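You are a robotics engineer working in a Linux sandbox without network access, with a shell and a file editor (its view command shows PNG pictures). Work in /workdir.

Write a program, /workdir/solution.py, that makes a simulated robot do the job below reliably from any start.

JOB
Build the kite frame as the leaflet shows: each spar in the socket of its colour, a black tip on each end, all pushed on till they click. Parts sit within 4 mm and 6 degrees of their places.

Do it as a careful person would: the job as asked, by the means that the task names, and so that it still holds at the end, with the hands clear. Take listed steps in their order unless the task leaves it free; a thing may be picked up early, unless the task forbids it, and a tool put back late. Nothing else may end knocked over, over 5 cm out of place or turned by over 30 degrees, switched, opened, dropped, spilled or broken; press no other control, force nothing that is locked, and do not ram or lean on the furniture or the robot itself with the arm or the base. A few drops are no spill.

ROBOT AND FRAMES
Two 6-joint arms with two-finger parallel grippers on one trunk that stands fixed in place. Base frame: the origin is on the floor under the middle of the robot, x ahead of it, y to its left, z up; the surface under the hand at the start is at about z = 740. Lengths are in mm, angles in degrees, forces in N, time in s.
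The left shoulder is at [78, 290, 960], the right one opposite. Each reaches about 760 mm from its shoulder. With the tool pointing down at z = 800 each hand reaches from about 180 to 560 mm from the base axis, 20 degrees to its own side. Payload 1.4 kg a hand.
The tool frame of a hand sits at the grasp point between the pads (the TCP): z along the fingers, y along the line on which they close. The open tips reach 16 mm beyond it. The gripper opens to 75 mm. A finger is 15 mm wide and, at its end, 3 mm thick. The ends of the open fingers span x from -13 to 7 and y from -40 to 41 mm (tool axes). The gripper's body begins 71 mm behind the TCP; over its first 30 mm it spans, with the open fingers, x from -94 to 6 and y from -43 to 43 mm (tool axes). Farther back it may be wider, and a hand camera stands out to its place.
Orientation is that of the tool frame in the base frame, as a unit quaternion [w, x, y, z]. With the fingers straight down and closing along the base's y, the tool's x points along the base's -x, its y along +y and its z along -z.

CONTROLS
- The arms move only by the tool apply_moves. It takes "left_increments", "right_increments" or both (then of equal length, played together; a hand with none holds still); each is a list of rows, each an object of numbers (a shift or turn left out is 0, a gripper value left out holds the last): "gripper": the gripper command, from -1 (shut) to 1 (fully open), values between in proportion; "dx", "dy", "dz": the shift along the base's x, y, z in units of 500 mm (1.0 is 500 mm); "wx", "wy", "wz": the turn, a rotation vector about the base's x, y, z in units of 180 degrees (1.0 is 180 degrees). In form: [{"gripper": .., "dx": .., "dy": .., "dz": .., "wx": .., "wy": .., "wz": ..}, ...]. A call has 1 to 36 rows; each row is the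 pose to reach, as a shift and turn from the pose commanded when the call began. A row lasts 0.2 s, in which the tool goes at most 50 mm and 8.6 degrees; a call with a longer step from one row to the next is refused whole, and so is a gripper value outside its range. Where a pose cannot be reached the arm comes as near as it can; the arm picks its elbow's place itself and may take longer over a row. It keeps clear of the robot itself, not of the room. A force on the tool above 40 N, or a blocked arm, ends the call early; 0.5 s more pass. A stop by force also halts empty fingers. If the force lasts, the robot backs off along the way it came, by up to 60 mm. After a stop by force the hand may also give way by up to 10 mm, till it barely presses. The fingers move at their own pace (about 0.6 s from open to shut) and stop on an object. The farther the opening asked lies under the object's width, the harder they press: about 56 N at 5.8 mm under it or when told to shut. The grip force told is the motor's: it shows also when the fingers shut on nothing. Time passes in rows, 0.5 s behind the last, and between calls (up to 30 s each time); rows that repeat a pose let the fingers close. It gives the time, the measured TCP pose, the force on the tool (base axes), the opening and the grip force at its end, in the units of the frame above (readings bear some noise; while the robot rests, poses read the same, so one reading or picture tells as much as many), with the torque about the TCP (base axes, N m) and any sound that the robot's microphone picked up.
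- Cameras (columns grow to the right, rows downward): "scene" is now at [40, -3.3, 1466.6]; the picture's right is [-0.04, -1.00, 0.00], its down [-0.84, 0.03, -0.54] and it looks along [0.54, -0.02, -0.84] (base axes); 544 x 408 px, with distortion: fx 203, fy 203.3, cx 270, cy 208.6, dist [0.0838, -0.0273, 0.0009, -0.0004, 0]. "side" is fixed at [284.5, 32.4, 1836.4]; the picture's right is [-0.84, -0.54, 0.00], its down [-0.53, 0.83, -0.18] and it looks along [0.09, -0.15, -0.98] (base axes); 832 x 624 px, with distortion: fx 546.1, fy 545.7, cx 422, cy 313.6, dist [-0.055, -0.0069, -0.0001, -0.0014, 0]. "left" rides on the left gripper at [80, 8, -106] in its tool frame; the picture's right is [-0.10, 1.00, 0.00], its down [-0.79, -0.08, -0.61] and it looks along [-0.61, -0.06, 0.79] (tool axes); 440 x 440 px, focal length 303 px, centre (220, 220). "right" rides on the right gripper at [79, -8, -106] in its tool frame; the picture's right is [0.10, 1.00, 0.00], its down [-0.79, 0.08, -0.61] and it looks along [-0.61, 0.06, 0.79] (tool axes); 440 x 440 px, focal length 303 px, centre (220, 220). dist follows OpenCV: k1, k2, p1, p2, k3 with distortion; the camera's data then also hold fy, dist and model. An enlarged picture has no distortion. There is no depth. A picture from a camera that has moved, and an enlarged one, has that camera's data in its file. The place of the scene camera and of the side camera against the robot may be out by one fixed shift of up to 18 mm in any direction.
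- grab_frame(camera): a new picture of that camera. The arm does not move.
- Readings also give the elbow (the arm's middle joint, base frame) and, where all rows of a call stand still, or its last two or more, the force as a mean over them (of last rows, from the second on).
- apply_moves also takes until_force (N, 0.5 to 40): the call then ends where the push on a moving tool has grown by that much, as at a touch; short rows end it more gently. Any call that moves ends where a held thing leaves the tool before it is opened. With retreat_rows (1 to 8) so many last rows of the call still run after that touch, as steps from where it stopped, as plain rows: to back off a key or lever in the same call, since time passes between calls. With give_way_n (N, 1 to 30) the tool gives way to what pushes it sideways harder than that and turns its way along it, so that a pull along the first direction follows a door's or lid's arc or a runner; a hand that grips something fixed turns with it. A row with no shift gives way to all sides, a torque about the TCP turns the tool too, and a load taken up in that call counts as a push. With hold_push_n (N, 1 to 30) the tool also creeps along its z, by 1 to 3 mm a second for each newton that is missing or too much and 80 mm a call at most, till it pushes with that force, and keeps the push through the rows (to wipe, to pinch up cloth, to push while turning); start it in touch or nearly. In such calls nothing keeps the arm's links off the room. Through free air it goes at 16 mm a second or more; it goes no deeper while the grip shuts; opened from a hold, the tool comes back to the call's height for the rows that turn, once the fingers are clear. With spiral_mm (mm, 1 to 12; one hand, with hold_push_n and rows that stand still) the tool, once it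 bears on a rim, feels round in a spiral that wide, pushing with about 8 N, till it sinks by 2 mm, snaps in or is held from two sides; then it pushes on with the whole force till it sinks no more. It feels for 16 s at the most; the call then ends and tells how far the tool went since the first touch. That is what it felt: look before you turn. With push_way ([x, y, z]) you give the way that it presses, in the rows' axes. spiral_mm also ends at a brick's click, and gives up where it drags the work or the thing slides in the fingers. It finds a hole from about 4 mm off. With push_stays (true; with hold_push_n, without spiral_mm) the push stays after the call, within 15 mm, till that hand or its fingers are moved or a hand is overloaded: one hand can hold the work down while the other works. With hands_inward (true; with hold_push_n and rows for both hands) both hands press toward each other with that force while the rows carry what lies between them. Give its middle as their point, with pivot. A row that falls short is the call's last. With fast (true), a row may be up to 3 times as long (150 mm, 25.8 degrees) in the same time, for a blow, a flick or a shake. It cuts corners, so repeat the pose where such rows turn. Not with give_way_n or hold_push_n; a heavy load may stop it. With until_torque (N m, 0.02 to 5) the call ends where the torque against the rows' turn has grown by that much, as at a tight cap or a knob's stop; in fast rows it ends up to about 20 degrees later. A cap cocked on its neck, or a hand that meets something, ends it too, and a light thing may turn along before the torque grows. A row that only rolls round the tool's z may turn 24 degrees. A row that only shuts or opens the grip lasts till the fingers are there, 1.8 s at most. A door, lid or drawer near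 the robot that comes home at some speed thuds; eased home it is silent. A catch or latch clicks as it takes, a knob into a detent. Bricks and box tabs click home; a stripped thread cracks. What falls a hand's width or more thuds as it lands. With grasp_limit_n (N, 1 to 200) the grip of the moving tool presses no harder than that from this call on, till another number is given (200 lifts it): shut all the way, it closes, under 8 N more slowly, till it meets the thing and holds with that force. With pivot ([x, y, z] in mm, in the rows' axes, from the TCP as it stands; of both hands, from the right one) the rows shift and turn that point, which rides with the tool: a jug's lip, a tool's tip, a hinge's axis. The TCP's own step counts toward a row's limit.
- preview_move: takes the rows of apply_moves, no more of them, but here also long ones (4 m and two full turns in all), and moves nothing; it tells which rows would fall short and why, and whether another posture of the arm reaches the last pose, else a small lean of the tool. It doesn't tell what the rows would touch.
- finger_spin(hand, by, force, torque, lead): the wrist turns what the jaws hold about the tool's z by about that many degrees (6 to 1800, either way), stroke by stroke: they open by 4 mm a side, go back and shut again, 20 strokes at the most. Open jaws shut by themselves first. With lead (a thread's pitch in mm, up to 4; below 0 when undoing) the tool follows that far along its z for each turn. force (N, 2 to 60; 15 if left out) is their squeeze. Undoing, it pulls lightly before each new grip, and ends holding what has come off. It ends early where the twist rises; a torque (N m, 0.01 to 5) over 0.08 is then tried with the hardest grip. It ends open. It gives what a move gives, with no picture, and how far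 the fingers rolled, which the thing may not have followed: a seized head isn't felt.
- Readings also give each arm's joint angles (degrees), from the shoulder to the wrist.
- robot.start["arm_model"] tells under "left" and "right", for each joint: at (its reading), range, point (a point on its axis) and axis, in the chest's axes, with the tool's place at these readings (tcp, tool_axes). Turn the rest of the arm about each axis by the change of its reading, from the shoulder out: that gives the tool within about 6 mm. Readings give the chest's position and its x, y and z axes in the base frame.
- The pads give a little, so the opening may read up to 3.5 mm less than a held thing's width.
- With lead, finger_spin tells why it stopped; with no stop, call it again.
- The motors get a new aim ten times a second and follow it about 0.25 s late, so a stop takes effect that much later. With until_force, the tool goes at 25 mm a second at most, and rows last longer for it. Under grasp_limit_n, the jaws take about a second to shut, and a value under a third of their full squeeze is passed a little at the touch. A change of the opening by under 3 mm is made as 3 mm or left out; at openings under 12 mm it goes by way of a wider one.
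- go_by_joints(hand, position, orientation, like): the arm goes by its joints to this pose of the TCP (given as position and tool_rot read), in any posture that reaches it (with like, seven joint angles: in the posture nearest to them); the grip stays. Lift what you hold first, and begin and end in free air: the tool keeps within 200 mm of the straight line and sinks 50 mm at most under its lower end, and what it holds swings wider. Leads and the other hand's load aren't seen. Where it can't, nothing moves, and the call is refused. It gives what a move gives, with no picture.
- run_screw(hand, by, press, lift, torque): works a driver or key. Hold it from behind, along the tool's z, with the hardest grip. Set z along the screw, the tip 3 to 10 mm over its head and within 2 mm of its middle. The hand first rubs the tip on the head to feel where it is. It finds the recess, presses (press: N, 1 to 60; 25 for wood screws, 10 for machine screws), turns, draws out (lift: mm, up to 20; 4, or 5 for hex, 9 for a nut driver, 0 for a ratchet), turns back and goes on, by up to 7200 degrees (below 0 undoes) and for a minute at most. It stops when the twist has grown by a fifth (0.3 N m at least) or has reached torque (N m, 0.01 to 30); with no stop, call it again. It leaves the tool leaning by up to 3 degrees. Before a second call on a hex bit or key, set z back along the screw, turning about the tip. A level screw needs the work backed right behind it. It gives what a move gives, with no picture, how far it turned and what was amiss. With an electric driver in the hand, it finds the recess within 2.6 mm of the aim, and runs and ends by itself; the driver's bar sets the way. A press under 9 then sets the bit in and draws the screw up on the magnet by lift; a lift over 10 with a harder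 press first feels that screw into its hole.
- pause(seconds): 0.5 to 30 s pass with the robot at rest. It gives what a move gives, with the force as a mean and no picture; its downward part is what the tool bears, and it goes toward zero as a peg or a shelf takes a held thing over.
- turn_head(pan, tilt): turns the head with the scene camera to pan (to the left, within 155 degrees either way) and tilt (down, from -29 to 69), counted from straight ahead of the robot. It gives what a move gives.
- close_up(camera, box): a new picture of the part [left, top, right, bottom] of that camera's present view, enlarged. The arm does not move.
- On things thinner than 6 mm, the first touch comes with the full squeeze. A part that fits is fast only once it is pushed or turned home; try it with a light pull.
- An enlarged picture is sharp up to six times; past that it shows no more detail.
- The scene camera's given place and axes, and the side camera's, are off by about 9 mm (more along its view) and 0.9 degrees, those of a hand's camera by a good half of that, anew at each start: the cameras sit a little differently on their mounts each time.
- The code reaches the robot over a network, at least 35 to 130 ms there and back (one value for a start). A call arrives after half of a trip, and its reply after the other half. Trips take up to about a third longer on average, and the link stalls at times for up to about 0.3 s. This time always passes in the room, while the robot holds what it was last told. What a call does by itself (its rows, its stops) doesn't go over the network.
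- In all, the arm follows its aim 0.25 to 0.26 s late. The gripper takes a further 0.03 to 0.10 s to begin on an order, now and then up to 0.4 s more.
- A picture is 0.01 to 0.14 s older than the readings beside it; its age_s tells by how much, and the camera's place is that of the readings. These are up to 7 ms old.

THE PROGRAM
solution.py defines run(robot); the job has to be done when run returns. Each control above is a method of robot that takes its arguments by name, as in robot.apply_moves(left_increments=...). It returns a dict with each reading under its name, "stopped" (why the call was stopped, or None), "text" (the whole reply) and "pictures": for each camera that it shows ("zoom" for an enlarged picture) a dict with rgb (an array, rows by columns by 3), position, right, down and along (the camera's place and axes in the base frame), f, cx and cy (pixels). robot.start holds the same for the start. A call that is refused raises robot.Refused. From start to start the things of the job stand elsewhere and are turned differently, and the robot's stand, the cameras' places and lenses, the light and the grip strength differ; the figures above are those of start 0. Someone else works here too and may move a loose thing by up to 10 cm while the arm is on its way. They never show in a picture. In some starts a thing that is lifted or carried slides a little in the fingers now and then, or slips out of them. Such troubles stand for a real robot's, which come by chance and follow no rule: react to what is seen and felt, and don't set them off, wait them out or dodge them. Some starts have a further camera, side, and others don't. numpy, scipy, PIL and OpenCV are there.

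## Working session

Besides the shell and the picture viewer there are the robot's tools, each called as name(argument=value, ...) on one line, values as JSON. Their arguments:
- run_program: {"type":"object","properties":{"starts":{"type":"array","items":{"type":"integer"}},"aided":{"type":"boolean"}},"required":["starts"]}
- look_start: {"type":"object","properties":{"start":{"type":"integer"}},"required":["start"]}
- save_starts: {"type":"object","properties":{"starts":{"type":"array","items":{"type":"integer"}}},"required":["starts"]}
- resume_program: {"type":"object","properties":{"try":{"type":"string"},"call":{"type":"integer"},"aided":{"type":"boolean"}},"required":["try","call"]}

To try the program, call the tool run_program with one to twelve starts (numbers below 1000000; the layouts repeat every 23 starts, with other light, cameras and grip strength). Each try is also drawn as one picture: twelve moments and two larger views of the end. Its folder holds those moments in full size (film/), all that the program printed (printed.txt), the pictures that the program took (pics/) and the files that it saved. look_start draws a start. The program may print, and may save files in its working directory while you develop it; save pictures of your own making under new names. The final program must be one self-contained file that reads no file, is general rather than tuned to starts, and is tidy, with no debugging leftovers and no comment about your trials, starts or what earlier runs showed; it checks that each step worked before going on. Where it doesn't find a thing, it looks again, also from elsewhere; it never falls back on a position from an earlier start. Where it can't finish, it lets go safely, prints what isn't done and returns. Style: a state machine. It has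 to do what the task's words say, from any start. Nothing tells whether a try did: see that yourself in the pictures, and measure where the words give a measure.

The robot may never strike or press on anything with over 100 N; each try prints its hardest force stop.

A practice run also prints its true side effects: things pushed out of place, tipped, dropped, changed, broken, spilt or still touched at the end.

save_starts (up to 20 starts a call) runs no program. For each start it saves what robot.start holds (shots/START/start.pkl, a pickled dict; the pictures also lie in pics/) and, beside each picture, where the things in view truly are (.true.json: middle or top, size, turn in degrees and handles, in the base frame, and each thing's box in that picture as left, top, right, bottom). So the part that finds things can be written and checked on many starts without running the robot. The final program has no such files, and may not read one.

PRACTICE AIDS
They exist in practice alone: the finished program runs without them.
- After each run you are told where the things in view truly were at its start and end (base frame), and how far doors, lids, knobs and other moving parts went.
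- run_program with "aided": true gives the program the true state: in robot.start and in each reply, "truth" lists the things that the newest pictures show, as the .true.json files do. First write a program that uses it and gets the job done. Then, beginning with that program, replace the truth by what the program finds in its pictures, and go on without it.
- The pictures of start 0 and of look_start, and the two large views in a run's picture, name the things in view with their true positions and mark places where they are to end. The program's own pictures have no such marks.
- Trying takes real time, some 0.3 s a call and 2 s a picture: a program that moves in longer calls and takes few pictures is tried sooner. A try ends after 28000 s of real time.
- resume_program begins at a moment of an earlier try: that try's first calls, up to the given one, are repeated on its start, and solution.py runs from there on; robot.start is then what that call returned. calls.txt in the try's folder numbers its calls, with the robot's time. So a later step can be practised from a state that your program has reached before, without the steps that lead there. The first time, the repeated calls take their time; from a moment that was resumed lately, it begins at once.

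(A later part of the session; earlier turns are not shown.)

```bash
cd /workdir/dev; cat a_kin.py b_body.py c_parts.py
```

```text
import collections
import itertools

import numpy as np
import cv2
from scipy.spatial import ConvexHull
from scipy.spatial.transform import Rotation

# ---------------------------------------------------------------- geometry
EX, EY, EZ = np.eye(3)
SIDE = {'left': 1.0, 'right': -1.0}
OTHER = {'left': 'right', 'right': 'left'}
DOWN = np.diag([-1.0, 1.0, -1.0])


def unit(v):
    v = np.asarray(v, float)
    return v / np.maximum(np.linalg.norm(v, axis=-1, keepdims=True), 1e-12)


def rot(vector):
    """Rotation matrix of a rotation vector in radians."""
    return cv2.Rodrigues(np.asarray(vector, float).reshape(3))[0]


def turn(axis, degrees):
    return rot(unit(axis) * np.radians(degrees))


def rotvec(matrix):
    return Rotation.from_matrix(matrix).as_rotvec()


def angle_between(a, b):
    return float(np.degrees(np.arccos(np.clip(unit(a) @ unit(b), -1, 1))))


def swing(a, b):
    """The smallest rotation that takes direction a to direction b."""
    axis = np.cross(unit(a), unit(b))
    if np.linalg.norm(axis) < 1e-9:
        return np.eye(3) if np.dot(a, b) > 0 else turn(axes_along(a)[:, 1], 180)
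    return turn(axis, angle_between(a, b))


def axes_along(x, up=EZ):
    """Right-handed axes with the given x and with z as near to `up` as it can be."""
    x = unit(x)
    y = np.cross(up, x)
    if np.linalg.norm(y) < 1e-6:
        y = np.cross(np.roll(up, 1), x)
    y = unit(y)
    return np.column_stack([x, y, np.cross(x, y)])


def pose(rotation=None, position=(0, 0, 0)):
    T = np.eye(4)
    if rotation is not None:
        T[:3, :3] = rotation
    T[:3, 3] = position
    return T


def shift(x=0.0, y=0.0, z=0.0):
    return pose(None, (x, y, z))


def inverse(T):
    return pose(T[:3, :3].T, -T[:3, :3].T @ T[:3, 3])


def place(T, points):
    return np.asarray(points, float) @ T[:3, :3].T + T[:3, 3]


def blend(A, B, part):
    R = rot(part * rotvec(B[:3, :3] @ A[:3, :3].T)) @ A[:3, :3]
    return pose(R, A[:3, 3] + part * (B[:3, 3] - A[:3, 3]))


def pose_gap(A, B):
    """Distance (mm) and angle (degrees) between two poses."""
    return (float(np.linalg.norm(A[:3, 3] - B[:3, 3])),
            float(np.degrees(np.linalg.norm(rotvec(A[:3, :3] @ B[:3, :3].T)))))


# -------------------------------------------------------------- kinematics
SHOULDER_OUT, UPPER_ARM, FOREARM, WRIST = 20.0, 264.0, 252.24, 74.0
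FOREARM_BEND = np.radians(13.76)
TCP_FROM_WRIST = np.array([44.0, 0.0, 166.3])
JOINT_LOW = np.radians([-140, -88, 2, -88, -88, -118])
JOINT_HIGH = np.radians([140, 118, 175, 88, 88, 118])


def axis_turns(axis, angles):
    c, s = np.cos(angles), np.sin(angles)
    R = np.zeros(np.shape(angles) + (3, 3))
    i, j = (axis + 1) % 3, (axis + 2) % 3
    R[..., axis, axis] = 1
    R[..., i, i] = R[..., j, j] = c
    R[..., j, i], R[..., i, j] = s, -s
    return R


class Arm:
    """Closed-form kinematics of one arm; every method also takes stacks of poses or angles."""

    def __init__(self, base):
        self.base = np.asarray(base, float)

    def chain(self, q):
        """Shoulder, elbow, wrist and hand joints, and the tool pose."""
        q = np.asarray(q, float)
        out = np.stack([np.cos(q[..., 0]), np.sin(q[..., 0]), 0 * q[..., 0]], -1)

        def link(length, lean):
            return length * (np.sin(lean)[..., None] * out + np.cos(lean)[..., None] * EZ)

        pitch = q[..., 1] + q[..., 2] + q[..., 3]
        shoulder = self.base + SHOULDER_OUT * out
        elbow = shoulder + link(UPPER_ARM, q[..., 1])
        wrist = elbow + link(FOREARM, q[..., 1] + q[..., 2] - FOREARM_BEND)
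        hand = wrist + link(WRIST, pitch)
        R = axis_turns(2, q[..., 0]) @ axis_turns(1, pitch) @ axis_turns(0, q[..., 4]) @ axis_turns(2, q[..., 5])
        T = np.zeros(q.shape[:-1] + (4, 4))
        T[..., :3, :3], T[..., :3, 3], T[..., 3, 3] = R, hand + R @ TCP_FROM_WRIST, 1
        return shoulder, elbow, wrist, hand, T

    def tool(self, q):
        return self.chain(q)[-1]

    def joints(self, T, nearest=False):
        """Joint angles with the elbow up; unless the nearest will do, not a number out of reach."""
        R = T[..., :3, :3]
        hand = T[..., :3, 3] - R @ TCP_FROM_WRIST - self.base
        q0 = np.arctan2(hand[..., 1], hand[..., 0])
        M = axis_turns(2, -q0) @ R
        q4 = -np.arcsin(np.clip(M[..., 1, 2], -1, 1))
        q5 = np.arctan2(M[..., 1, 0], M[..., 1, 1])
        pitch = np.arctan2(M[..., 0, 2], M[..., 2, 2]) % (2 * np.pi)
        r = np.hypot(hand[..., 0], hand[..., 1]) - SHOULDER_OUT - WRIST * np.sin(pitch)
        z = hand[..., 2] - WRIST * np.cos(pitch)
        cosine = (r * r + z * z - UPPER_ARM ** 2 - FOREARM ** 2) / (2 * UPPER_ARM * FOREARM)
        bend = np.where((np.abs(cosine) <= 1) | nearest, np.arccos(np.clip(cosine, -1, 1)), np.nan)
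        q1 = np.arctan2(r, z) - np.arctan2(FOREARM * np.sin(bend), UPPER_ARM + FOREARM * np.cos(bend))
        q2 = bend + FOREARM_BEND
        return np.stack([q0, q1, q2, pitch - q1 - q2, q4, q5], -1)

    def jacobian(self, q):
        """Shift (mm) and turn (radians) of the tool per radian of each joint."""
        shoulder, elbow, wrist, hand, T = self.chain(q)
        across = np.array([-np.sin(q[0]), np.cos(q[0]), 0])
        fifth = axis_turns(2, q[0]) @ axis_turns(1, q[1] + q[2] + q[3]) @ EX
        axes = np.array([EZ, across, across, across, fifth, T[:3, 2]])
        points = np.array([self.base, shoulder, elbow, wrist, hand, hand])
        return np.vstack([np.cross(axes, T[:3, 3] - points).T, axes.T])


def joint_room(q):
    """Degrees left to the nearest joint limit, a stretched elbow counting as one."""
    low = JOINT_LOW.copy()
    low[2] = FOREARM_BEND + np.radians(8)
    room = np.degrees(np.minimum(q - low, JOINT_HIGH - q).min(-1))
    return np.where(np.isnan(room), -90.0, room)

# ------------------------------------------------------------ robot's body
TABLE_Z = 740.0
CLUTTER_Z = TABLE_Z + 40  # nothing that lies on the table stands higher
STIFFNESS = np.array([80.0, 80.0, 80.0, 10.0, 10.0, 10.0]) * 1000  # N mm per radian
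FINGER_END = 16.0
FINGER_APEX = np.array([5.5, 1.2, 15.7])  # the point of a finger that its camera sees highest


def hand_balls(opening, side):
    """Balls (x, y, z, radius) in the tool frame that cover the fingers, the gripper and its camera."""
    half = opening / 2
    finger = np.array([[2, 2, 11, 5], [-3, 3, 0, 9], [-2, 6, -14, 9], [-19, 5, -13, 8], [-7, 13, -33, 14],
                       [-32, 11, -33, 13], [-58, 14, -46, 13], [-83, 14, -52, 13], [-8, 18, -52, 14]], float)
    finger[:, 1] += half
    body = [[x, y, -65, 21] for x in (-79, -44, -9) for y in (-28, 0, 28)]
    body += [[-44, 0, -95, 33], [-44, 0, -125, 33], [-82, 0, -90, 19]]
    body += [[x, 6 * side, -114, 9] for x in (5, 25, 45, 62)] + [[87, 9 * side, -114, 20]]
    return np.vstack([finger, finger * [1, -1, 1, 1], body])


def link_balls(arm, q):
    """Balls over the links of an arm, the wrist's first."""
    shoulder, elbow, wrist, hand, _ = arm.chain(q)
    fifth = (axis_turns(2, q[..., 0]) @ axis_turns(1, q[..., 1] + q[..., 2] + q[..., 3]))[..., 0]
    balls = [(hand, 42), (hand - 42 * fifth, 38), (hand + 30 * fifth, 36), ((hand + wrist) / 2, 45), (wrist, 48)]
    balls += [(wrist + (elbow - wrist) * part, 45) for part in (0.2, 0.4, 0.6, 0.8)] + [(elbow, 58)]
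    balls += [(elbow + (shoulder - elbow) * part, 48) for part in (0.25, 0.5, 0.75, 1.0)]
    return np.stack([np.concatenate([p, np.full(p.shape[:-1] + (1,), float(r))], -1) for p, r in balls], -2)


def carry(T, balls):
    """Balls given in a frame, placed by one pose or by a stack of poses."""
    centres = np.einsum('...ij,nj->...ni', T[..., :3, :3], balls[:, :3]) + T[..., None, :3, 3]
    return np.concatenate([centres, np.broadcast_to(balls[:, 3:], centres.shape[:-1] + (1,))], -1)


def ball_gap(a, b):
    """Smallest gap between two sets of balls (or stacks of sets)."""
    squares = ((a[..., :3] ** 2).sum(-1)[..., :, None] + (b[..., :3] ** 2).sum(-1)[..., None, :]
               - 2 * a[..., :3] @ np.swapaxes(b[..., :3], -1, -2))
    gaps = np.sqrt(np.maximum(squares, 0)) - a[..., :, None, 3] - b[..., None, :, 3]
    return gaps.min((-1, -2))

# ------------------------------------------------------------------- parts
# A spar's origin is its plug's end, a tip's its mouth; x runs from there along the part.
# The cross's origin is where the sockets' axes meet, with x through the blue socket and z through the fin.
SPAR_LENGTH = {'blue': 241.0, 'yellow': 116.0, 'green': 161.0, 'red': 161.0}
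SOCKET_YAW = {'blue': 0.0, 'red': 90.0, 'yellow': 180.0, 'green': 270.0}
SOCKET_MOUTH, PLUG_LENGTH, TIP_DEPTH = 32.0, 16.0, 16.0
LEAFLET = [('spar', colour) for colour in SPAR_LENGTH] + [('tip', colour) for colour in SPAR_LENGTH]

Sort = collections.namedtuple('Sort', 'middle radius lying')
SORTS = {'cross': Sort(np.array([0.0, 0, 4]), 36.0, 10.0),
         'spar': Sort(np.array([27.0, 0, 0]), 32.0, 4.8),
         'tip': Sort(np.array([13.0, 0, 0]), 16.0, 7.0)}


def seat_in_frame(sort, colour):
    """Where a part meets the frame: a socket's mouth or a spar's free end, with x pointing outward."""
    return pose(turn(EZ, SOCKET_YAW[colour])) @ shift(SOCKET_MOUTH + (sort == 'tip') * (SPAR_LENGTH[colour] - PLUG_LENGTH))


def ball_row(start, end, radius, spacing):
    count = int(np.ceil(np.linalg.norm(np.subtract(end, start)) / spacing)) + 1
    return np.column_stack([np.linspace(start, end, count), np.full(count, float(radius))])


def frame_balls(fitted):
    balls = [[[0, 0, 5, 18]]]
    for colour in SOCKET_YAW:
        end = seat_in_frame('tip', colour)[:3, 3]
        balls.append([[*(23 * unit(end)), 10]])
        if ('spar', colour) in fitted:
            balls.append(ball_row(40 * unit(end), end - 4 * unit(end), 6, 18))
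        if ('tip', colour) in fitted:
            balls.append([[*(end + 2 * unit(end)), 10]])
    return np.vstack(balls)


def upright(sort, T):
    """A round part's pose with its z as near to the vertical as its axis allows."""
    return T if sort == 'cross' else pose(axes_along(T[:3, 0]), T[:3, 3])


class Part:
    """A spar (named by its colour), a tip, or the cross with all that is fitted to it."""

    def __init__(self, name, spot, fitted=()):
        self.name, self.sort = name, name if name in SORTS else 'spar'
        self.T = pose(None, spot - SORTS[self.sort].middle)
        self.known = False  # a hand's camera has seen how it is turned
        self.laid = False  # a hand has put it on the bare table
        self.fitted = fitted

    @property
    def spot(self):
        return place(self.T, SORTS[self.sort].middle)

    def balls(self):
        if self.sort == 'cross':
            return frame_balls(self.fitted)
        if self.sort == 'tip':
            return np.array([[7.0, 0, 0, 9], [19, 0, 0, 9]])
        return ball_row([4, 0, 0], [SPAR_LENGTH[self.name] - 4, 0, 0], 6, 18)
```

```bash
cd /workdir/dev; cat g_motion.py h_plans.py
```

```text
# ------------------------------------------------------------ planning moves
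LEVERS = np.array([450.0, 450.0, 400.0, 250.0, 220.0, 150.0])  # mm of travel per radian of each joint
FRONT_X, SIDE_Y = 700.0, 605.0
POSTS = np.array([[60.0, 300, 70], [60, -300, 70], [0, 0, 55]])  # x, y and radius of the robot's columns


class Hand:
    """One arm: what it reads, what it was last told, and what it carries."""

    def __init__(self, name, start):
        joints = np.array(start['arm_model'][name]['point'])
        self.name, self.arm = name, Arm(np.add(start['chest position'], [*joints[0, :2], joints[1, 2]]))
        self.read(start)
        self.mount = inverse(self.T) @ View(start['pictures'][name], TABLE_TINT).T
        self.camera_error = np.zeros(3)
        self.aim, self.lead, self.opening = self.q, np.zeros(6), self.width
        self.load, self.load_pose = None, None

    def read(self, reply):
        w, x, y, z = reply[self.name + '_tool_rot']
        self.T = pose(Rotation.from_quat([x, y, z, w]).as_matrix(), reply[self.name + '_position'])
        self.q = self.arm.joints(self.T, nearest=True)
        self.width = reply[self.name + '_gripper_width']

    def increments(self, rows):
        """Rows of joint angles as the robot takes them: shifts and turns from the pose last told."""
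        told, units = self.arm.tool(self.aim), np.repeat([500, np.pi], 3)
        return [dict(zip(('dx', 'dy', 'dz', 'wx', 'wy', 'wz'), (difference(T, told) / units).tolist()),
                     gripper=min(self.opening / 37.5 - 1, 1.0)) for T in self.arm.tool(np.array(rows))]

    def body(self):
        load = None if self.load is None else carry(self.load_pose, self.load.balls())
        return Body(self, max(self.width, self.opening), load)

    def fingers(self):
        return finger_shape(self.width), self.T

    def push(self, force, point):
        """How far the joints' aims must lead for the tool to push with that force at that point."""
        twist = np.cross(point - self.T[:3, 3], force)
        return self.arm.jacobian(self.q).T @ np.concatenate([force, twist]) / STIFFNESS


class Body:
    """An arm with its hand and load, covered by balls that allow for the error of the readings."""

    def __init__(self, hand, opening, load=None):
        self.arm = hand.arm
        self.balls = hand_balls(opening, SIDE[hand.name])
        self.far = len(self.balls) - 1  # the camera and the load can meet the hand's own arm
        if load is not None:
            self.balls = np.vstack([self.balls, load])
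        self.balls[:, 3] += 0.07 * np.linalg.norm(self.balls[:, :3], axis=1)

    def at(self, q):
        """The balls of hand and load, those of the links, and the line that the robot itself keeps clear."""
        _, elbow, wrist, hand, T = self.arm.chain(q)
        line = np.stack([elbow, (elbow + wrist) / 2, (elbow + 3 * wrist) / 4, wrist, hand], -2)
        return carry(T, self.balls), link_balls(self.arm, q), np.concatenate([line, 0 * line[..., :1]], -1)

    def margins(self, q, other):
        """What is left to the clutter, the leaflet, the walls, the robot and the joints' limits; `other` is from at()."""
        room, q = joint_room(q), np.nan_to_num(q)
        own, links, line = self.at(q)
        x, y, z, r = np.moveaxis(np.concatenate([own, links[..., :10, :]], -2), -1, 0)
        posts = np.linalg.norm(own[..., None, :2] - POSTS[:, :2], axis=-1) - POSTS[:, 2] - own[..., 3:]
        return np.stack([(z - r).min(-1) - CLUTTER_Z, FRONT_X - (x + r).max(-1), SIDE_Y - (np.abs(y) + r).max(-1),
                         (x - r).min(-1) + 120, posts.min((-1, -2)),
                         ball_gap(own[..., self.far:, :], links[..., 5:, :]),
                         ball_gap(np.concatenate([own, links], -2), np.concatenate(other[:2], -2)) - 8,
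                         ball_gap(line, other[2]) - 170, 4 * (room - 3)], -1)


def plan_path(body, start, goal, other, random):
    """Joint waypoints from start to goal that keep their margins, or None; grows a tree from each end."""
    least = np.minimum(body.margins(np.array([start, goal]), other).min(0), 0) - 2

    def length(a, b):
        return np.linalg.norm((a - b) * LEVERS, axis=-1)

    def advance(a, b):
        """How far the straight way from a to b is clear, from 0 to 1."""
        parts = np.linspace(0, 1, int(length(a, b) / 14) + 2)
        clear = (body.margins(a + parts[:, None] * (b - a), other) >= least).all(1)
        return 1.0 if clear.all() else parts[max(clear.argmin() - 2, 0)]

    def grow(tree, target):
        nearest = int(length(np.array([q for q, _ in tree]), target).argmin())
        part = advance(tree[nearest][0], target)
        if part > 0:
            tree.append((tree[nearest][0] + part * (target - tree[nearest][0]), nearest))
        return part

    def branch(tree):
        nodes, index = [], len(tree) - 1
        while index is not None:
            q, index = tree[index]
            nodes.append(q)
        return nodes

    if advance(start, goal) == 1:
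        return [goal]
    trees = [[(start, None)], [(goal, None)]]
    for attempt in range(700):
        first, second = trees[attempt % 2], trees[1 - attempt % 2]
        target = start + random.random() * (goal - start) + random.normal(size=6) * min(60 + attempt, 300) / LEVERS
        if grow(first, target) > 0 and grow(second, first[-1][0]) == 1:
            break
    else:
        return None
    path = branch(trees[0])[::-1] + branch(trees[1])[1:]
    for _ in range(25):
        i, j = sorted(random.integers(len(path) - 1, size=2))
        a, b = (path[k] + random.random() * (path[k + 1] - path[k]) for k in (i, j))
        if i < j and advance(a, b) == 1:
            path[i + 1:j + 1] = [a, b]
    return path[1:]


def joint_rows(arm, start, waypoints, stride):
    """Waypoints with so many points between them that no row goes farther than `stride` mm or 8 degrees."""
    rows = []
    for a, b in zip([start] + list(waypoints), waypoints):
        poses = arm.tool(np.linspace(a, b, 9))
        distance, angle = np.max([pose_gap(A, B) for A, B in zip(poses, poses[1:])], axis=0) * 8
        rows += list(np.linspace(a, b, int(max(distance / stride, angle / 8)) + 2)[1:])
    return rows


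# ------------------------------------------------------------ driving the robot
DEAD_BAND = np.radians([0.25, 0.8, -1.0, 0.5, 0.4, 0.5])
WOBBLE = (3, -2.6, 2.2, -1.9, 1.6, -1.3, 1, -0.7, 0.4, 0)  # a dying shake that works the friction out of the joints
SHIVER = (2, -1.7, 1.4, -1.1, 0.8, -0.5, 0)


class Trouble(Exception):
    """A step has not worked."""


class Rig:
    """The robot: moves in joint space, and pictures as views."""

    def __init__(self, robot):
        self.robot, self.random = robot, np.random.default_rng(1)
        self.hands = {name: Hand(name, robot.start) for name in SIDE}
        self.tints = {name: table_tint(picture['rgb']) for name, picture in robot.start['pictures'].items()}
        self.fixed = {name: View(picture, self.tints[name]) for name, picture in robot.start['pictures'].items()
                      if name not in SIDE}

    def other(self, hand):
        return self.hands[OTHER[hand.name]]

    def play(self, paths):
        """Plays rows of joint angles for one or both hands; gives the robot's replies as one text."""
        text, count = '', max(len(rows) for rows in paths.values())
        for first in range(0, count, 36):
            chunks = {hand: rows[first:first + 36] for hand, rows in paths.items()}
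            reply = self.robot.apply_moves(**{hand.name + '_increments': hand.increments(rows) for hand, rows in chunks.items()})
            for hand, rows in chunks.items():
                hand.aim = rows[-1]
            text += reply['text']
            for hand in self.hands.values():
                hand.read(reply)
            if reply['stopped'] or 'out of reach' in reply['text']:
                for hand in paths:
                    hand.aim, hand.lead = hand.q, np.zeros(6)
                raise Trouble(f"a move was cut short: {reply['stopped'] or 'out of reach'}")
            if any(hand.load and hand.width < 2 for hand in self.hands.values()):
                raise Trouble('a part has slipped from the fingers')
        return text

    def follow(self, hand, waypoints, stride, shake, learn):
        """Goes through joint waypoints and shakes in at the last; `learn` is how much of the miss to make up for."""
        rows = joint_rows(hand.arm, hand.aim, [q + hand.lead for q in waypoints], stride)
        self.play({hand: rows + joint_rows(hand.arm, rows[-1], [rows[-1] + size * DEAD_BAND for size in shake], 48)})
        hand.lead = hand.lead + learn * (waypoints[-1] - hand.q)

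    def slide(self, hand, *poses, stride=20, shake=(), learn=0.0):
        """Moves the tool in straight lines through the poses."""
        waypoints = []
        for A, B in zip((hand.arm.tool(hand.aim - hand.lead),) + poses, poses):
            count = int(max(np.divide(pose_gap(A, B), (stride, 6)))) + 1
            waypoints += [hand.arm.joints(blend(A, B, (i + 1) / count)) for i in range(count)]
        if joint_room(np.array(waypoints[-1:])).min() < -4 or np.isnan(waypoints).any():
            raise Trouble('a pose is out of reach')
        self.follow(hand, waypoints, 1.2 * stride, shake, learn)

    def travel(self, hand, T, settle=False):
        """Takes the tool through free air to a pose."""
        goal, body, other = hand.arm.joints(T), hand.body(), self.other(hand)
        other, path = other.body().at(other.q), None
        if body.margins(goal, other)[2:].min() > -18:
            path = plan_path(body, hand.aim - hand.lead, goal, other, self.random)
        if path is None:
            raise Trouble('there is no clear way')
        self.follow(hand, path, 40, WOBBLE if settle else (), 0.8 * settle)

    def grip(self, hand, opening):
        hand.opening = opening
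        self.play({hand: [hand.aim] * 2})

    def covers(self, margin):
        """Balls over both arms and their loads."""
        balls = np.vstack([balls for hand in self.hands.values() for balls in hand.body().at(hand.q)[:2]])
        return balls + [0, 0, 0, margin]

    def close_up(self, camera, box):
        picture = self.robot.close_up(camera=camera, box=[int(edge) for edge in box])['pictures']['zoom']
        hand = self.hands.get(camera)
        return View(picture, self.tints[camera], hand.T[:3, :3] @ hand.camera_error if hand else (0, 0, 0))

    def look(self, hand, balls=None):
        """A picture of a hand's camera, enlarged as far as it still shows the balls."""
        if balls is None:
            picture = self.robot.grab_frame(camera=hand.name)['pictures'][hand.name]
            return View(picture, self.tints[hand.name], hand.T[:3, :3] @ hand.camera_error)
        whole = View(self.robot.start['pictures'][hand.name], TABLE_TINT)
        points = place(inverse(hand.T @ shift(*hand.camera_error) @ hand.mount), balls[:, :3])
        pixels, reach = whole.project(points), whole.f * balls[:, 3:] / np.maximum(points[:, 2:], 30)
        low, high = (pixels - reach).min(0).clip(0, whole.size), (pixels + reach).max(0).clip(0, whole.size)
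        side = int(np.clip((high - low).max(), 100, whole.size.min()))
        corner = np.round((low + high - side) / 2).clip(0, whole.size - side)
        return self.close_up(hand.name, [*corner, *(corner + side)])


# ------------------------------------------------------- grasps and postures
Grasp = collections.namedtuple('Grasp', 'T opening width press')


def grasp_at(point, yaw, pitch, below, opening, width, press=0.0):
    """A grasp at a point of a part, the fingers ending `below` mm under it; a pitch below 0 reaches farther."""
    sine, cosine = np.sin(np.radians(pitch)), np.cos(np.radians(pitch))
    depth = FINGER_END - (below - max(-5 * sine, 6 * sine)) / cosine
    return Grasp(pose(turn(EZ, yaw) @ DOWN @ turn(EY, pitch), point) @ shift(-2, 0, -depth), opening, width, press)


# The grasps for fitting. Plug and mouth point to the camera's side, and the fingers are pressed onto
# the table or the hub, so that the depth of the grasp is known.
WORKING = {'cross': grasp_at([0, 0, 18], 0, 0, 8, 26, 7.0, 3),
           'spar': grasp_at([40, 0, 0], 0, 15, 4.8, 24, 4.8, 4),
           'tip': grasp_at([12, 0, 0], 0, 10, 7, 30, 12.8, 4)}


def fetching_grasps(sort):
    """The grasps that take a part from its rest, each with its cost."""
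    for pitch in (10, 0, -10, -20, -28, -35, -42):
        cost = abs(pitch) / 3
        if sort == 'cross':
            yield from ((cost, grasp_at([0, 0, 18], yaw, pitch, 8, 26, 7.0, 1)) for yaw in (0, 180))
        elif sort == 'spar':
            yield from ((cost + yaw / 9, grasp_at([62, 0, 0], yaw, pitch, 7.5, 24, 4.8)) for yaw in (0, 180))
        else:
            yield from ((cost, grasp_at([13, 0, 0], yaw, pitch, 5.5, 42, 25.0)) for yaw in (90, 270))
            yield from ((cost + 15, grasp_at([10, 0, 0], yaw, pitch, 3.5, 26, 12.8)) for yaw in (0, 180))


def approach(sort, T, grasp):
    """The tool's poses for a far look, a near look and the grasp itself; T may be a stack."""
    far = grasp.T.copy()
    far[:3, 3] = SORTS[sort].middle - far[:3, :3] @ [5, 0, 100]
    return T @ far, T @ grasp.T @ shift(z=-22), shift(z=-grasp.press) @ T @ grasp.T


def way_out(body, T):
    """From a tool pose at the table: straight up until clear of all clutter, then back from the leaflet."""
    x, _, z, r = carry(T, body.balls).T
    up = shift(z=max(40.0, CLUTTER_Z + 6 - (z - r).min())) @ T
    return up, shift(x=min(0.0, FRONT_X - (x + r).max())) @ up


def spare(body, tools, other):
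    """For stacks of tool poses at the table: the degrees left in the joints, or -90 where the arm does not fit."""
    q = body.arm.joints(tools)
    camera = carry(tools, body.balls[body.far:body.far + 1])[..., 0, :]
    fits = (body.margins(q, other)[..., 2:].min(-1) >= 0) & (camera[..., 2] - camera[..., 3] > TABLE_Z)
    return np.where(fits, joint_room(q), -90.0)


def pick_spare(hand, part, grasp, other):
    tools = approach(part.sort, part.T, grasp)
    body = Body(hand, grasp.opening)
    return spare(body, np.array(tools + way_out(body, tools[2])), other).min()


def plan_lay(table, distances, part, uses):
    """The best bare spot for a part: its score and pose, or None. A use is (hand, grasp, the other arm)."""
    x, y, yaw = np.meshgrid(np.arange(200, 640, 20), np.arange(-480, 481, 20), np.radians(np.arange(0, 360, 15)))
    poses = np.tile(shift(z=TABLE_Z + SORTS[part.sort].lying), (x.size, 1, 1))
    poses[:, :3, :3], poses[:, 0, 3], poses[:, 1, 3] = axis_turns(2, yaw.ravel()), x.ravel(), y.ravel()
    score = np.zeros(len(poses))
    for hand, grasp, _ in uses:
        joints = np.min([joint_room(hand.arm.joints(T)) for T in approach(part.sort, poses, grasp)[::2]], axis=0)
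        poses, score = poses[joints > 7], (score + np.minimum(joints, 25))[joints > 7]
    room = table.room(distances, carry(poses, part.balls()))
    for hand, grasp, _ in uses:
        room = np.minimum(room, table.room(distances, carry(poses @ grasp.T, Body(hand, grasp.opening).balls)) + 5)
    score += np.minimum(room, 45) + 0.2 * np.minimum(room, 80)
    for batch in np.array_split(np.argsort(-score)[:3000], 30):
        good = room[batch] > -12
        for hand, grasp, other in uses:
            body = Body(hand, grasp.opening, carry(inverse(grasp.T), part.balls()))
            far, _, tool = approach(part.sort, poses[batch], grasp)
            good &= (spare(body, tool, other) > 7) & (spare(body, shift(z=70) @ tool, other) > 5)
            good &= spare(Body(hand, grasp.opening), far, other) > 5
        if good.any():
            return score[batch[good.argmax()]], poses[batch[good.argmax()]]
    return None


def viewpoint(hand, spot, distance, other, aside=0):
    """A tool pose from which the hand's camera sees a spot, as steeply as the reach allows, or None."""
    azimuth = np.degrees(np.arctan2(*(spot - hand.arm.base)[1::-1]))
    for pitch, yaw in itertools.product(range(10, -51, -10), (0, 40, -40, 80, -80)):
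        R = turn(EZ, azimuth + yaw) @ DOWN @ turn(EY, pitch)
        T = pose(R, spot - R @ [aside, 0, distance])
        q = hand.arm.joints(T)
        if joint_room(q) > 8 and Body(hand, 75).margins(q, other).min() >= 0:
            return T
    return None


# Postures in which the two arms, the frame and the part keep clear of each other, for the left hand holding
# the frame: the hub's place, the yaw, pitch and roll of the seat, and the right hand's roll about the seat.
POSTURES = {('spar', 'blue'): (335, 150, 838, -35, -13, -33, 90),
            ('spar', 'yellow'): (558, 292, 892, -96, -12, 23, 68),
            ('spar', 'green'): (370, 260, 828, -32, -4, 1, 53),
            ('spar', 'red'): (335, 107, 831, -33, -2, -4, 67),
            ('tip', 'blue'): (335, 166, 846, -49, -5, 0, 46),
            ('tip', 'yellow'): (479, 293, 919, -88, -17, 17, 71),
            ('tip', 'green'): (335, 206, 845, -34, -2, 1, 44),
            ('tip', 'red'): (335, 0, 880, -36, -12, -18, 66)}
BACK = shift(z=-55)
FRAME_PARK = pose(turn(EZ, 45), (330, 365, 845))


def posture(sort, colour):
    """The frame's pose for a step, and that of the part when it just meets its seat."""
    *hub, yaw, pitch, roll, part_roll = POSTURES[sort, colour]
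    frame = pose(turn(EZ, yaw) @ turn(EY, pitch) @ turn(EX, roll) @ turn(EZ, -SOCKET_YAW[colour]), hub)
    return frame, frame @ seat_in_frame(sort, colour) @ pose(turn(EX, part_roll))


def parking(hand):
    """Where a hand waits, out of the other's way and the cameras'."""
    if hand.load is not None and hand.load.sort == 'cross':
        return FRAME_PARK @ WORKING['cross'].T
    side = SIDE[hand.name]
    return pose(turn(EZ, 25 * side) @ DOWN, (250, 420 * side, 960))
```

```bash
cd /workdir/dev; cat k_job.py l_fit.py
```

```text
# ----------------------------------------------------------- the state machine
class Job:
    """Each state is a method that does one step, checks it and gives the next state.

    The left hand holds the frame by its fin and the right hand fits the parts. A part that cannot be taken
    in its working grasp where it lies is first laid on the bare table, turned to suit that grasp.
    """
    PATIENCE = 14  # troubles that one step of the leaflet may have

    def __init__(self, robot):
        self.rig, self.table = Rig(robot), TableMap()
        self.holder, self.fitter = self.rig.hands['left'], self.rig.hands['right']
        self.loose, self.fitted, self.troubles, self.scans = [], [], 0, 0
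        self.uncalibrated = list(self.rig.hands.values())
        self.part = self.user = self.hand = self.grasp = None  # what is fetched, for which hand, by which, and how
        self.seat, self.misses = None, 0

    def run(self):
        state = self.survey
        while state:
            try:
                state = state()
            except (Trouble, self.rig.robot.Refused) as trouble:
                print(f'{state.__name__}: {trouble}')
                self.troubles += 1
                state = self.recover if self.troubles < self.PATIENCE else self.give_up

    # .......................................................... what is left to do
    @property
    def steps(self):
        return [step for step in LEAFLET if step not in self.fitted]

    def wanted(self):
        """How many parts of each name are still to be taken from the table."""
        names = collections.Counter(['cross'] + [colour if sort == 'spar' else sort for sort, colour in self.steps])
        return names - collections.Counter(hand.load.name for hand in self.rig.hands.values() if hand.load)

    def missing(self):
        return self.wanted() - collections.Counter(part.name for part in self.loose)

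    def nearest(self, name, hand):
        """The loose part of that name that the hand gets most easily."""
        return min((part for part in self.loose if part.name == name), default=None,
                   key=lambda part: self.reach(hand, part) - 500 * part.laid)

    @staticmethod
    def reach(hand, part):
        return np.linalg.norm((part.spot - hand.arm.base)[:2])

    def choose(self):
        if not self.steps:
            return self.put_down if self.holder.load else self.finish
        if self.holder.load and self.fitter.load:
            return self.present
        if self.fitter.load:
            self.hand, self.user = self.fitter, self.fitter
            return self.lay
        sort, colour = self.steps[0]
        self.part, self.user = self.nearest(colour if sort == 'spar' else sort, self.fitter), self.fitter
        if not self.holder.load:
            frame = self.nearest('cross', self.holder)
            beyond = [part for part in self.loose if part.name != 'cross' and part.name in self.wanted() and not part.laid
                      and self.reach(self.fitter, part) > max(self.reach(self.holder, part), 520)]
            self.part, self.user = (beyond[0], self.fitter) if beyond and frame and frame.known else (frame, self.holder)
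        if self.part is None:
            raise Trouble('a part is missing')
        return self.plan if self.part.known else self.inspect

    # ............................................................. finding the parts
    def park(self, hand):
        distance, angle = pose_gap(hand.T, parking(hand))
        if distance > 30 or angle > 8:
            self.rig.travel(hand, parking(hand))

    def parked(self, hand, with_frame=False):
        """The balls of an arm as it waits, with its present load or with the whole frame."""
        if with_frame:
            body = Body(hand, 7, carry(inverse(WORKING['cross'].T), frame_balls(LEAFLET)))
            return body.at(hand.arm.joints(FRAME_PARK @ WORKING['cross'].T))
        return hand.body().at(hand.arm.joints(parking(hand)))

    def covers(self, margin):
        """Balls over all that hides the table or is known not to be a new find."""
        known = [carry(part.T, part.balls()) + [0, 0, 0, 14] for part in self.loose if part.known and part.fitted]
        return np.vstack([self.rig.covers(margin)] + known)

    def note(self, seen):
        """Adds what one camera has sighted to the list of loose parts."""
        before = list(self.loose)
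        for name, spot in seen:
            apart = [np.linalg.norm(part.spot - spot) - (38 if part in before else 12) - 30 * (name == 'cross')
                     for part in self.loose if part.name == name]
            if name in self.wanted() and min(apart, default=1) > 0:
                self.loose.append(Part(name, spot, self.fitted if name == 'cross' else []))

    def survey(self):
        """Searches the table through the fixed cameras, in enlarged tiles."""
        for hand in self.rig.hands.values():
            self.park(hand)
        self.loose = [part for part in self.loose if part.known]
        for camera, whole in self.rig.fixed.items():
            pixels = whole.project(place(inverse(whole.T), self.table.points[8:-8, 12:-12]))
            pixels = pixels[whole.inside(pixels)]
            size = min(whole.size[0], 0.5 * whole.size[0] * whole.f / np.linalg.norm(whole.T[:3, 3] - (450, 0, TABLE_Z)) * 1.6)
            size = np.round(whole.size * size / whole.size[0])
            low, high = pixels.min(0), np.maximum(pixels.max(0) - size, pixels.min(0))
            counts = np.ceil((high - low) / (0.8 * size)).astype(int) + 1
            seen = []
            for corner in itertools.product(*map(np.linspace, low, high, counts)):
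                corner = np.minimum(np.round(corner), whole.size - size)
                if ((pixels > corner + 0.1 * size) & (pixels < corner + 0.9 * size)).all(1).any():
                    view = self.rig.close_up(camera, [*corner, *(corner + size)])
                    self.table.update(camera, view, self.rig.covers(20))
                    seen += sightings(view, self.covers(0))
            self.note([(name, spot) for name, spot in seen if name in self.missing()])
            if not self.missing():
                break
        return self.calibrate if self.uncalibrated else self.scan

    def calibrate(self):
        """Finds each hand camera's true place from the fingertips, seen against the bare table."""
        hand, distances = self.uncalibrated[0], self.distances()
        reach = np.linalg.norm(self.table.points - hand.arm.base, axis=-1)
        score = distances - 0.3 * np.abs(reach - 470) + self.rig.random.normal(size=reach.shape) * 10 * self.troubles
        T = viewpoint(hand, self.table.points.reshape(-1, 3)[score.argmax()], 100, self.parked(self.rig.other(hand)), -45)
        if T is None:
            raise Trouble('there is no place to look at the fingers')
        hand.opening = 75
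        self.rig.travel(hand, T)
        error = camera_error(self.rig.look(hand), hand.T, hand.width)
        if error is None:
            raise Trouble('the fingertips are not seen clearly')
        hand.camera_error = error
        self.park(self.uncalibrated.pop(0))
        return self.calibrate if self.uncalibrated else self.scan

    def scan(self):
        """Looks for what the fixed cameras have missed with the hands' cameras, patch by patch."""
        patches = [np.array([x, y, LYING_Z]) for x, ys in ((400, (400, 140, -140, -400)), (600, (-400, -140, 140, 400))) for y in ys]
        for _ in patches:
            if not self.missing():
                break
            spot, self.scans = patches[self.scans % len(patches)], self.scans + 1
            hand, T = self.spectator(spot, 210, self.holder if spot[1] > 0 else self.fitter)
            if hand:
                self.note([(name, spot) for name, spot in sightings(self.visit(hand, T), self.covers(0)) if name in self.missing()])
        if self.missing() and self.holder.load:
            return self.put_down
        return self.choose

    def spectator(self, spot, distance, preferred):
        """An empty hand that can look at a spot, and its pose for that."""
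        for hand in (preferred, self.rig.other(preferred)):
            T = None if hand.load else viewpoint(hand, spot, distance, self.parked(self.rig.other(hand)))
            if T is not None:
                return hand, T
        return None, None

    def visit(self, hand, T):
        self.park(self.rig.other(hand))
        hand.opening = 75
        self.rig.travel(hand, T)
        return self.rig.look(hand)

    def inspect(self):
        """Goes near a part to see exactly where and how it lies."""
        part = self.part
        nearer = min(self.rig.hands.values(), key=lambda hand: self.reach(hand, part) - 120 * (hand is self.user))
        hand, T = self.spectator(part.spot, 130, nearer)
        if hand is None and self.holder.load:
            return self.put_down
        self.loose.remove(part)
        if hand is None:
            raise Trouble(f'the {part.name} cannot be looked at')
        others = [other.spot for other in self.loose if other.known and other.name == part.name]
        spots = [spot for name, spot in sightings(self.visit(hand, T), self.covers(0)) if name == part.name
                 and all(np.linalg.norm(spot - other) > 25 for other in others)]
        for spot in sorted(spots, key=lambda spot: np.linalg.norm(spot - part.spot))[:2] + [part.spot]:
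            view = self.rig.look(hand, np.array([[*spot, SORTS[part.sort].radius + 30]]))
            middle = shift(*-SORTS[part.sort].middle)
            fit = max((track(view, SHAPES[part.name], pose(turn(EZ, yaw), spot) @ middle, 28, 17, [hand.fingers()])
                       for yaw in range(0, 360, 30)), key=lambda fit: fit.support)
            if fit.support > SURE:
                part.T, part.known, part.laid = upright(part.sort, fit.T), True, False
                frame = carry(part.T, part.balls())
                self.loose = [part] + [other for other in self.loose if other.known or not part.fitted
                                       or ball_gap(frame, np.array([[*other.spot, 25]])) > 0]
                return self.choose
        raise Trouble(f'the {part.name} is not where it was seen')

    # ...................................................... picking up and laying down
    def distances(self, without=None):
        balls = [carry(part.T, part.balls()) if part.known else np.array([[*part.spot, SORTS[part.sort].radius + 12]])
                 for part in self.loose if part is not without]
        return self.table.distances(np.vstack(balls + [np.zeros((0, 4))]))

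    def lay_plan(self, hand, part, grasp, user):
        uses = [(hand, grasp, self.parked(self.rig.other(hand)))]
        if user:
            uses.append((user, WORKING[part.sort], self.parked(self.rig.other(user), user is self.fitter)))
        return plan_lay(self.table, self.distances(part), part, uses)

    def plan(self):
        """Chooses the hand and the grasp: the working grasp if it can be had, else one to move the part with."""
        part, user = self.part, self.user
        if part.sort == 'cross' or (part.laid and self.holder.load):
            self.hand, self.grasp = user, WORKING[part.sort]
            if pick_spare(user, part, self.grasp, self.parked(self.rig.other(user))) > 4:
                return self.pick
        options = []
        for hand in (hand for hand in self.rig.hands.values() if not hand.load):
            other = self.parked(self.rig.other(hand))
            for cost, grasp in fetching_grasps(part.sort):
                room = pick_spare(hand, part, grasp, other)
                if room > 4:
                    options.append((cost - min(room, 22) + 6 * (hand is not user), hand, grasp))
        plans = []
        for cost, hand, grasp in sorted(options, key=lambda option: option[0]):
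            plan = self.lay_plan(hand, part, grasp, user)
            plans += [(cost - plan[0], hand, grasp)] if plan else []
            if len(plans) == 4:
                break
        if plans:
            _, self.hand, self.grasp = min(plans, key=lambda plan: plan[0])
            return self.pick
        if self.holder.load:
            part.laid = False
            return self.put_down
        part.known = False
        raise Trouble(f'no hand can take the {part.name}')

    def locate(self, hand, part, spread):
        """Corrects the pose of a part that lies in front of the hand; gives how far off it was, or None."""
        before, sort = part.T, SORTS[part.sort]
        view = self.rig.look(hand, np.array([[*part.spot, sort.radius + spread]]))
        guesses = [before] + [before @ pose(turn(EZ, 180), 2 * sort.middle)] * (part.sort == 'tip')
        fit = max((track(view, SHAPES[part.name], guess, spread, 14, [hand.fingers()]) for guess in guesses),
                  key=lambda fit: fit.support)
        if fit.support < SURE:
            return None
        part.T = upright(part.sort, fit.T)
        return pose_gap(before, part.T)

    def pick(self):
        rig, hand, part, grasp = self.rig, self.hand, self.part, self.grasp
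        self.park(rig.other(hand))
        hand.opening = grasp.opening
        far = approach(part.sort, part.T, grasp)[0]
        rig.travel(hand, far, settle=True)
        for spread in (32, 12, 10, 10):
            gap = self.locate(hand, part, spread)
            if gap is None or gap[1] > 25:
                rig.slide(hand, far)
                part.known = gap is not None
                raise Trouble(f'the {part.name} does not lie as expected')
            if spread < 32 and gap[0] < 6:
                break
            rig.slide(hand, approach(part.sort, part.T, grasp)[1], shake=WOBBLE, learn=0.6)
        _, near, tool = approach(part.sort, part.T, grasp)
        rig.slide(hand, tool, stride=6, shake=SHIVER)
        rig.grip(hand, 0)
        if abs(hand.width - grasp.width) > 2.2:
            width = hand.width
            rig.grip(hand, grasp.opening)
            rig.slide(hand, near, far)
            part.known = False
            raise Trouble(f'the fingers stopped at {width} mm on the {part.name}')
        self.loose.remove(part)
        hand.load, hand.load_pose = part, inverse(grasp.T)
        up, back = way_out(hand.body(), tool)
        rig.slide(hand, shift(z=20) @ tool, stride=8)
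        rig.slide(hand, up, back)
        return self.choose if grasp is WORKING[part.sort] else self.lay

    def put_down(self):
        self.hand, self.user = self.holder, self.holder if self.steps else None
        return self.lay

    def lay(self):
        """Lays the hand's load on a bare spot where the hand that needs it next can take it."""
        rig, hand, part = self.rig, self.hand, self.hand.load
        self.park(rig.other(hand))
        for camera, whole in rig.fixed.items():
            self.table.update(camera, rig.close_up(camera, [0, 0, *whole.size]), rig.covers(20))
        grasp = Grasp(inverse(hand.load_pose), hand.width + 18, hand.width, 0)
        plan = self.lay_plan(hand, part, grasp, self.user) or self.lay_plan(hand, part, grasp, None)
        if plan is None:
            raise Trouble(f'there is no room for the {part.name}')
        tool = plan[1] @ grasp.T
        up, _ = way_out(hand.body(), tool)
        rig.travel(hand, up, settle=True)
        rig.slide(hand, shift(z=16) @ tool, stride=14)
        rig.slide(hand, shift(z=-7) @ tool, stride=4, shake=SHIVER)
        part.T, part.laid, hand.load = plan[1], True, None
        self.loose.append(part)
        rig.grip(hand, grasp.opening)
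        rig.slide(hand, tool @ shift(z=-25), shift(z=45) @ tool @ shift(z=-25), stride=14)
        return self.survey if self.missing() and part.sort == 'cross' else self.choose

    # ................................................................. fitting a part
    def gauge(self, hand, view=None, spread=8):
        """Sees how the load sits in the fingers; tells whether that is still near its working grasp."""
        part, T = hand.load, hand.T @ hand.load_pose
        sort = SORTS[part.sort]
        view = view or self.rig.look(hand, np.array([[*place(T, sort.middle), sort.radius + spread]]))
        fit = track(view, SHAPES[part.name], T, spread, spread, [hand.fingers()])
        if fit.support < SURE:
            return False
        hand.load_pose = inverse(hand.T) @ fit.T
        meant = inverse(WORKING[part.sort].T)
        return (np.linalg.norm(hand.load_pose[:3, 3] - meant[:3, 3]) < 9
                and angle_between(hand.load_pose[:3, 0], meant[:3, 0]) < 15)

    def seat_pose(self):
        return self.holder.T @ self.seat

    def gap(self):
        """The part's origin as seen from its seat: along the axis and across it."""
        return place(inverse(self.seat_pose()), (self.fitter.T @ self.fitter.load_pose)[:3, 3])

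    def lined_up(self, along, aside=(0, 0, 0)):
        """The tool pose that has the part on the seat's axis, that far in front of the seat."""
        seat, part = self.seat_pose(), self.fitter.T @ self.fitter.load_pose
        aligned = pose(swing(part[:3, 0], seat[:3, 0]) @ part[:3, :3], place(seat, along * EX + aside))
        return aligned @ inverse(self.fitter.load_pose)

    def sight(self, spread, tilt):
        """Measures the part and its seat in one picture of the fitting hand."""
        hand, step, seat = self.fitter, self.steps[0], self.seat_pose()
        sort = SORTS[step[0]]
        view = self.rig.look(hand, np.array([[*place(hand.T @ hand.load_pose, sort.middle / 2), sort.radius * 0.7],
                                             [*place(seat, -20 * EX), 24 + spread]]))
        if not self.gauge(hand, view, 4):
            raise Trouble('the part has shifted in the fingers')
        frame = seat @ inverse(seat_in_frame(*step))
        others = [hand.fingers(), (SHAPES[hand.load.name], hand.T @ hand.load_pose),
                  (finger_shape(self.holder.width), frame @ inverse(self.holder.load_pose))]
        name, expected = ('cross', frame) if step[0] == 'spar' else ('end', seat)
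        fit = track(view, SHAPES[name], expected, spread, tilt, others)
        if fit.support < SURE:
            raise Trouble('the seat is not seen')
        self.seat = inverse(self.holder.T) @ fit.T @ inverse(expected) @ seat

    def present(self):
        """Holds the frame out, and brings the part to where its camera sees the seat."""
        rig, holder, fitter, step = self.rig, self.holder, self.fitter, self.steps[0]
        for hand in (fitter, holder):
            if not self.gauge(hand):
                self.hand = self.user = hand
                self.troubles += 1
                return self.lay
        frame, part = posture(*step)
        held = frame @ inverse(holder.load_pose)
        if holder.body().margins(holder.arm.joints(held), fitter.body().at(fitter.q))[6:8].min() < 25:
            self.park(fitter)
        rig.travel(holder, held, settle=True)
        part = holder.T @ inverse(held) @ part @ shift(-PLUG_LENGTH if step[0] == 'spar' else 8)
        rig.travel(fitter, part @ inverse(fitter.load_pose) @ BACK, settle=True)
        self.seat = holder.load_pose @ seat_in_frame(*step)
        self.sight(22 if step[0] == 'spar' else 40, 12)
        rig.slide(fitter, self.lined_up(14) @ BACK, self.lined_up(14), stride=14, shake=WOBBLE, learn=0.6)
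        return self.align

    def align(self):
        """Steers the part onto the seat's axis. After a miss it aims nearer or farther, which a picture tells least."""
        for attempt in range(8):
            self.sight(6 if attempt else 10, 4)
            eye = place(inverse(self.seat_pose()) @ self.fitter.T, self.fitter.mount[:3, 3])
            aside = unit(eye * (0, 1, 1)) * (0, 2.5, -2.5, 5, -5)[self.misses % 5]
            gap, part = self.gap() - aside, self.fitter.T @ self.fitter.load_pose
            if (gap[0] < 10 and np.hypot(*gap[1:]) < 0.9 + 0.15 * attempt
                    and angle_between(part[:3, 0], self.seat_pose()[:3, 0]) < 2 + 0.3 * attempt):
                return self.insert
            self.rig.slide(self.fitter, self.lined_up(7, aside), stride=8, shake=WOBBLE, learn=0.6)
        raise Trouble('the part does not settle in line')

    def creep(self, distance):
        """Moves the part along the seat's axis in small steps, shivering so that nothing sticks."""
        hand, count = self.fitter, int(np.ceil(abs(distance) / 3.2))
        start, way = hand.arm.tool(hand.aim), self.seat_pose()[:3, 0]
        aims = [hand.arm.joints(shift(*(way * distance * (i + 1) / count)) @ start) for i in range(count)]
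        self.rig.play({hand: [aim + size * DEAD_BAND for aim in aims for size in SHIVER]})

    def insert(self):
        """Slides the part in without force; it has to go most of the way and then stop."""
        depth = PLUG_LENGTH if self.steps[0][0] == 'spar' else TIP_DEPTH
        self.creep(-self.gap()[0] - depth - 8)
        print('in', self.gap())
        if -depth - 3 < self.gap()[0] < -depth / 2:
            return self.press
        self.misses += 1
        if self.misses % 5 == 0:
            raise Trouble('the part does not find its seat')
        self.creep(depth + 17)
        return self.align

    def press(self):
        """Both hands push toward each other, harder each time, until the part clicks and withstands a light pull."""
        holder, fitter, step = self.holder, self.fitter, self.steps[0]
        ramp = np.concatenate([np.linspace(0, 1, 11)[1:], np.linspace(1, 0, 11)])[:, None]
        for force in (10, 15, 20, 25, 30):
            seat, part = holder.T @ holder.load_pose @ seat_in_frame(*step), fitter.T @ fitter.load_pose
            heard = self.rig.play({holder: holder.aim + ramp * holder.push(force * seat[:3, 0], seat[:3, 3]),
                                   fitter: fitter.aim + ramp * fitter.push(-force * part[:3, 0], part[:3, 3])})
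            print('press', force, self.gap(), [l for l in heard.split('\n') if 'heard' in l])
            if 'snap' in heard or 'click' in heard:
                break
        before = self.gap()[0]
        self.creep(25)
        print('pull', self.gap())
        if self.gap()[0] - before > 6:
            raise Trouble('the part is not fast')
        self.creep(-16)
        return self.release

    def release(self):
        hand = self.fitter
        self.fitted.append(self.steps[0])
        self.troubles, self.misses, self.seat, opening, hand.load = 0, 0, None, WORKING[hand.load.sort].opening, None
        self.rig.grip(hand, opening)
        self.rig.slide(hand, hand.T @ BACK, stride=12)
        self.park(hand)
        return self.choose

    # ....................................................... troubles, and the end
    def recover(self):
        """Notes what has slipped out, and takes the hands away from the frame and the table."""
        rig, fitter = self.rig, self.fitter
        hands = (fitter, self.holder)
        for hand in hands:
            if hand.load and hand.width < 2:
                part, hand.load = hand.load, None
                part.T, part.known, part.laid = hand.T @ hand.load_pose, False, False
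                part.T[2, 3] += LYING_Z - part.spot[2]
                self.loose.append(part)
        if self.seat is not None:
            clear = shift(*(self.seat_pose()[:3, 0] * max(0, 14 - self.gap()[0]))) @ fitter.T
            far, self.seat = np.hypot(*self.gap()[1:]) > 35, None
            if not far:
                rig.slide(fitter, clear, clear @ BACK, stride=8)
            self.park(fitter)
        for hand in hands:
            if hand.body().margins(hand.q, hand.body().at(hand.q))[0] < -5:
                rig.slide(hand, *way_out(hand.body(), hand.T))
        return self.survey if self.missing() else self.calibrate if self.uncalibrated else self.choose

    def give_up(self):
        """Lays down what the hands hold, as well as can be done."""
        for step in (self.recover, *[self.lay] * 2):
            self.hand, self.user = self.fitter if self.fitter.load else self.holder, None
            try:
                if self.hand.load or step == self.recover:
                    step()
            except (Trouble, self.rig.robot.Refused) as trouble:
                print(f'while letting go: {trouble}')
        return self.finish

    def finish(self):
        self.troubles = self.PATIENCE
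        for hand in self.rig.hands.values():
            try:
                self.park(hand)
            except (Trouble, self.rig.robot.Refused) as trouble:
                print(f'the {hand.name} hand is not parked: {trouble}')
        undone = [f'{colour} spar' if sort == 'spar' else f'tip of the {colour} spar' for sort, colour in self.steps]
        print('Not done: ' + ', '.join(undone) if undone else 'The kite frame is built.')


def run(robot):
    Job(robot).run()
```

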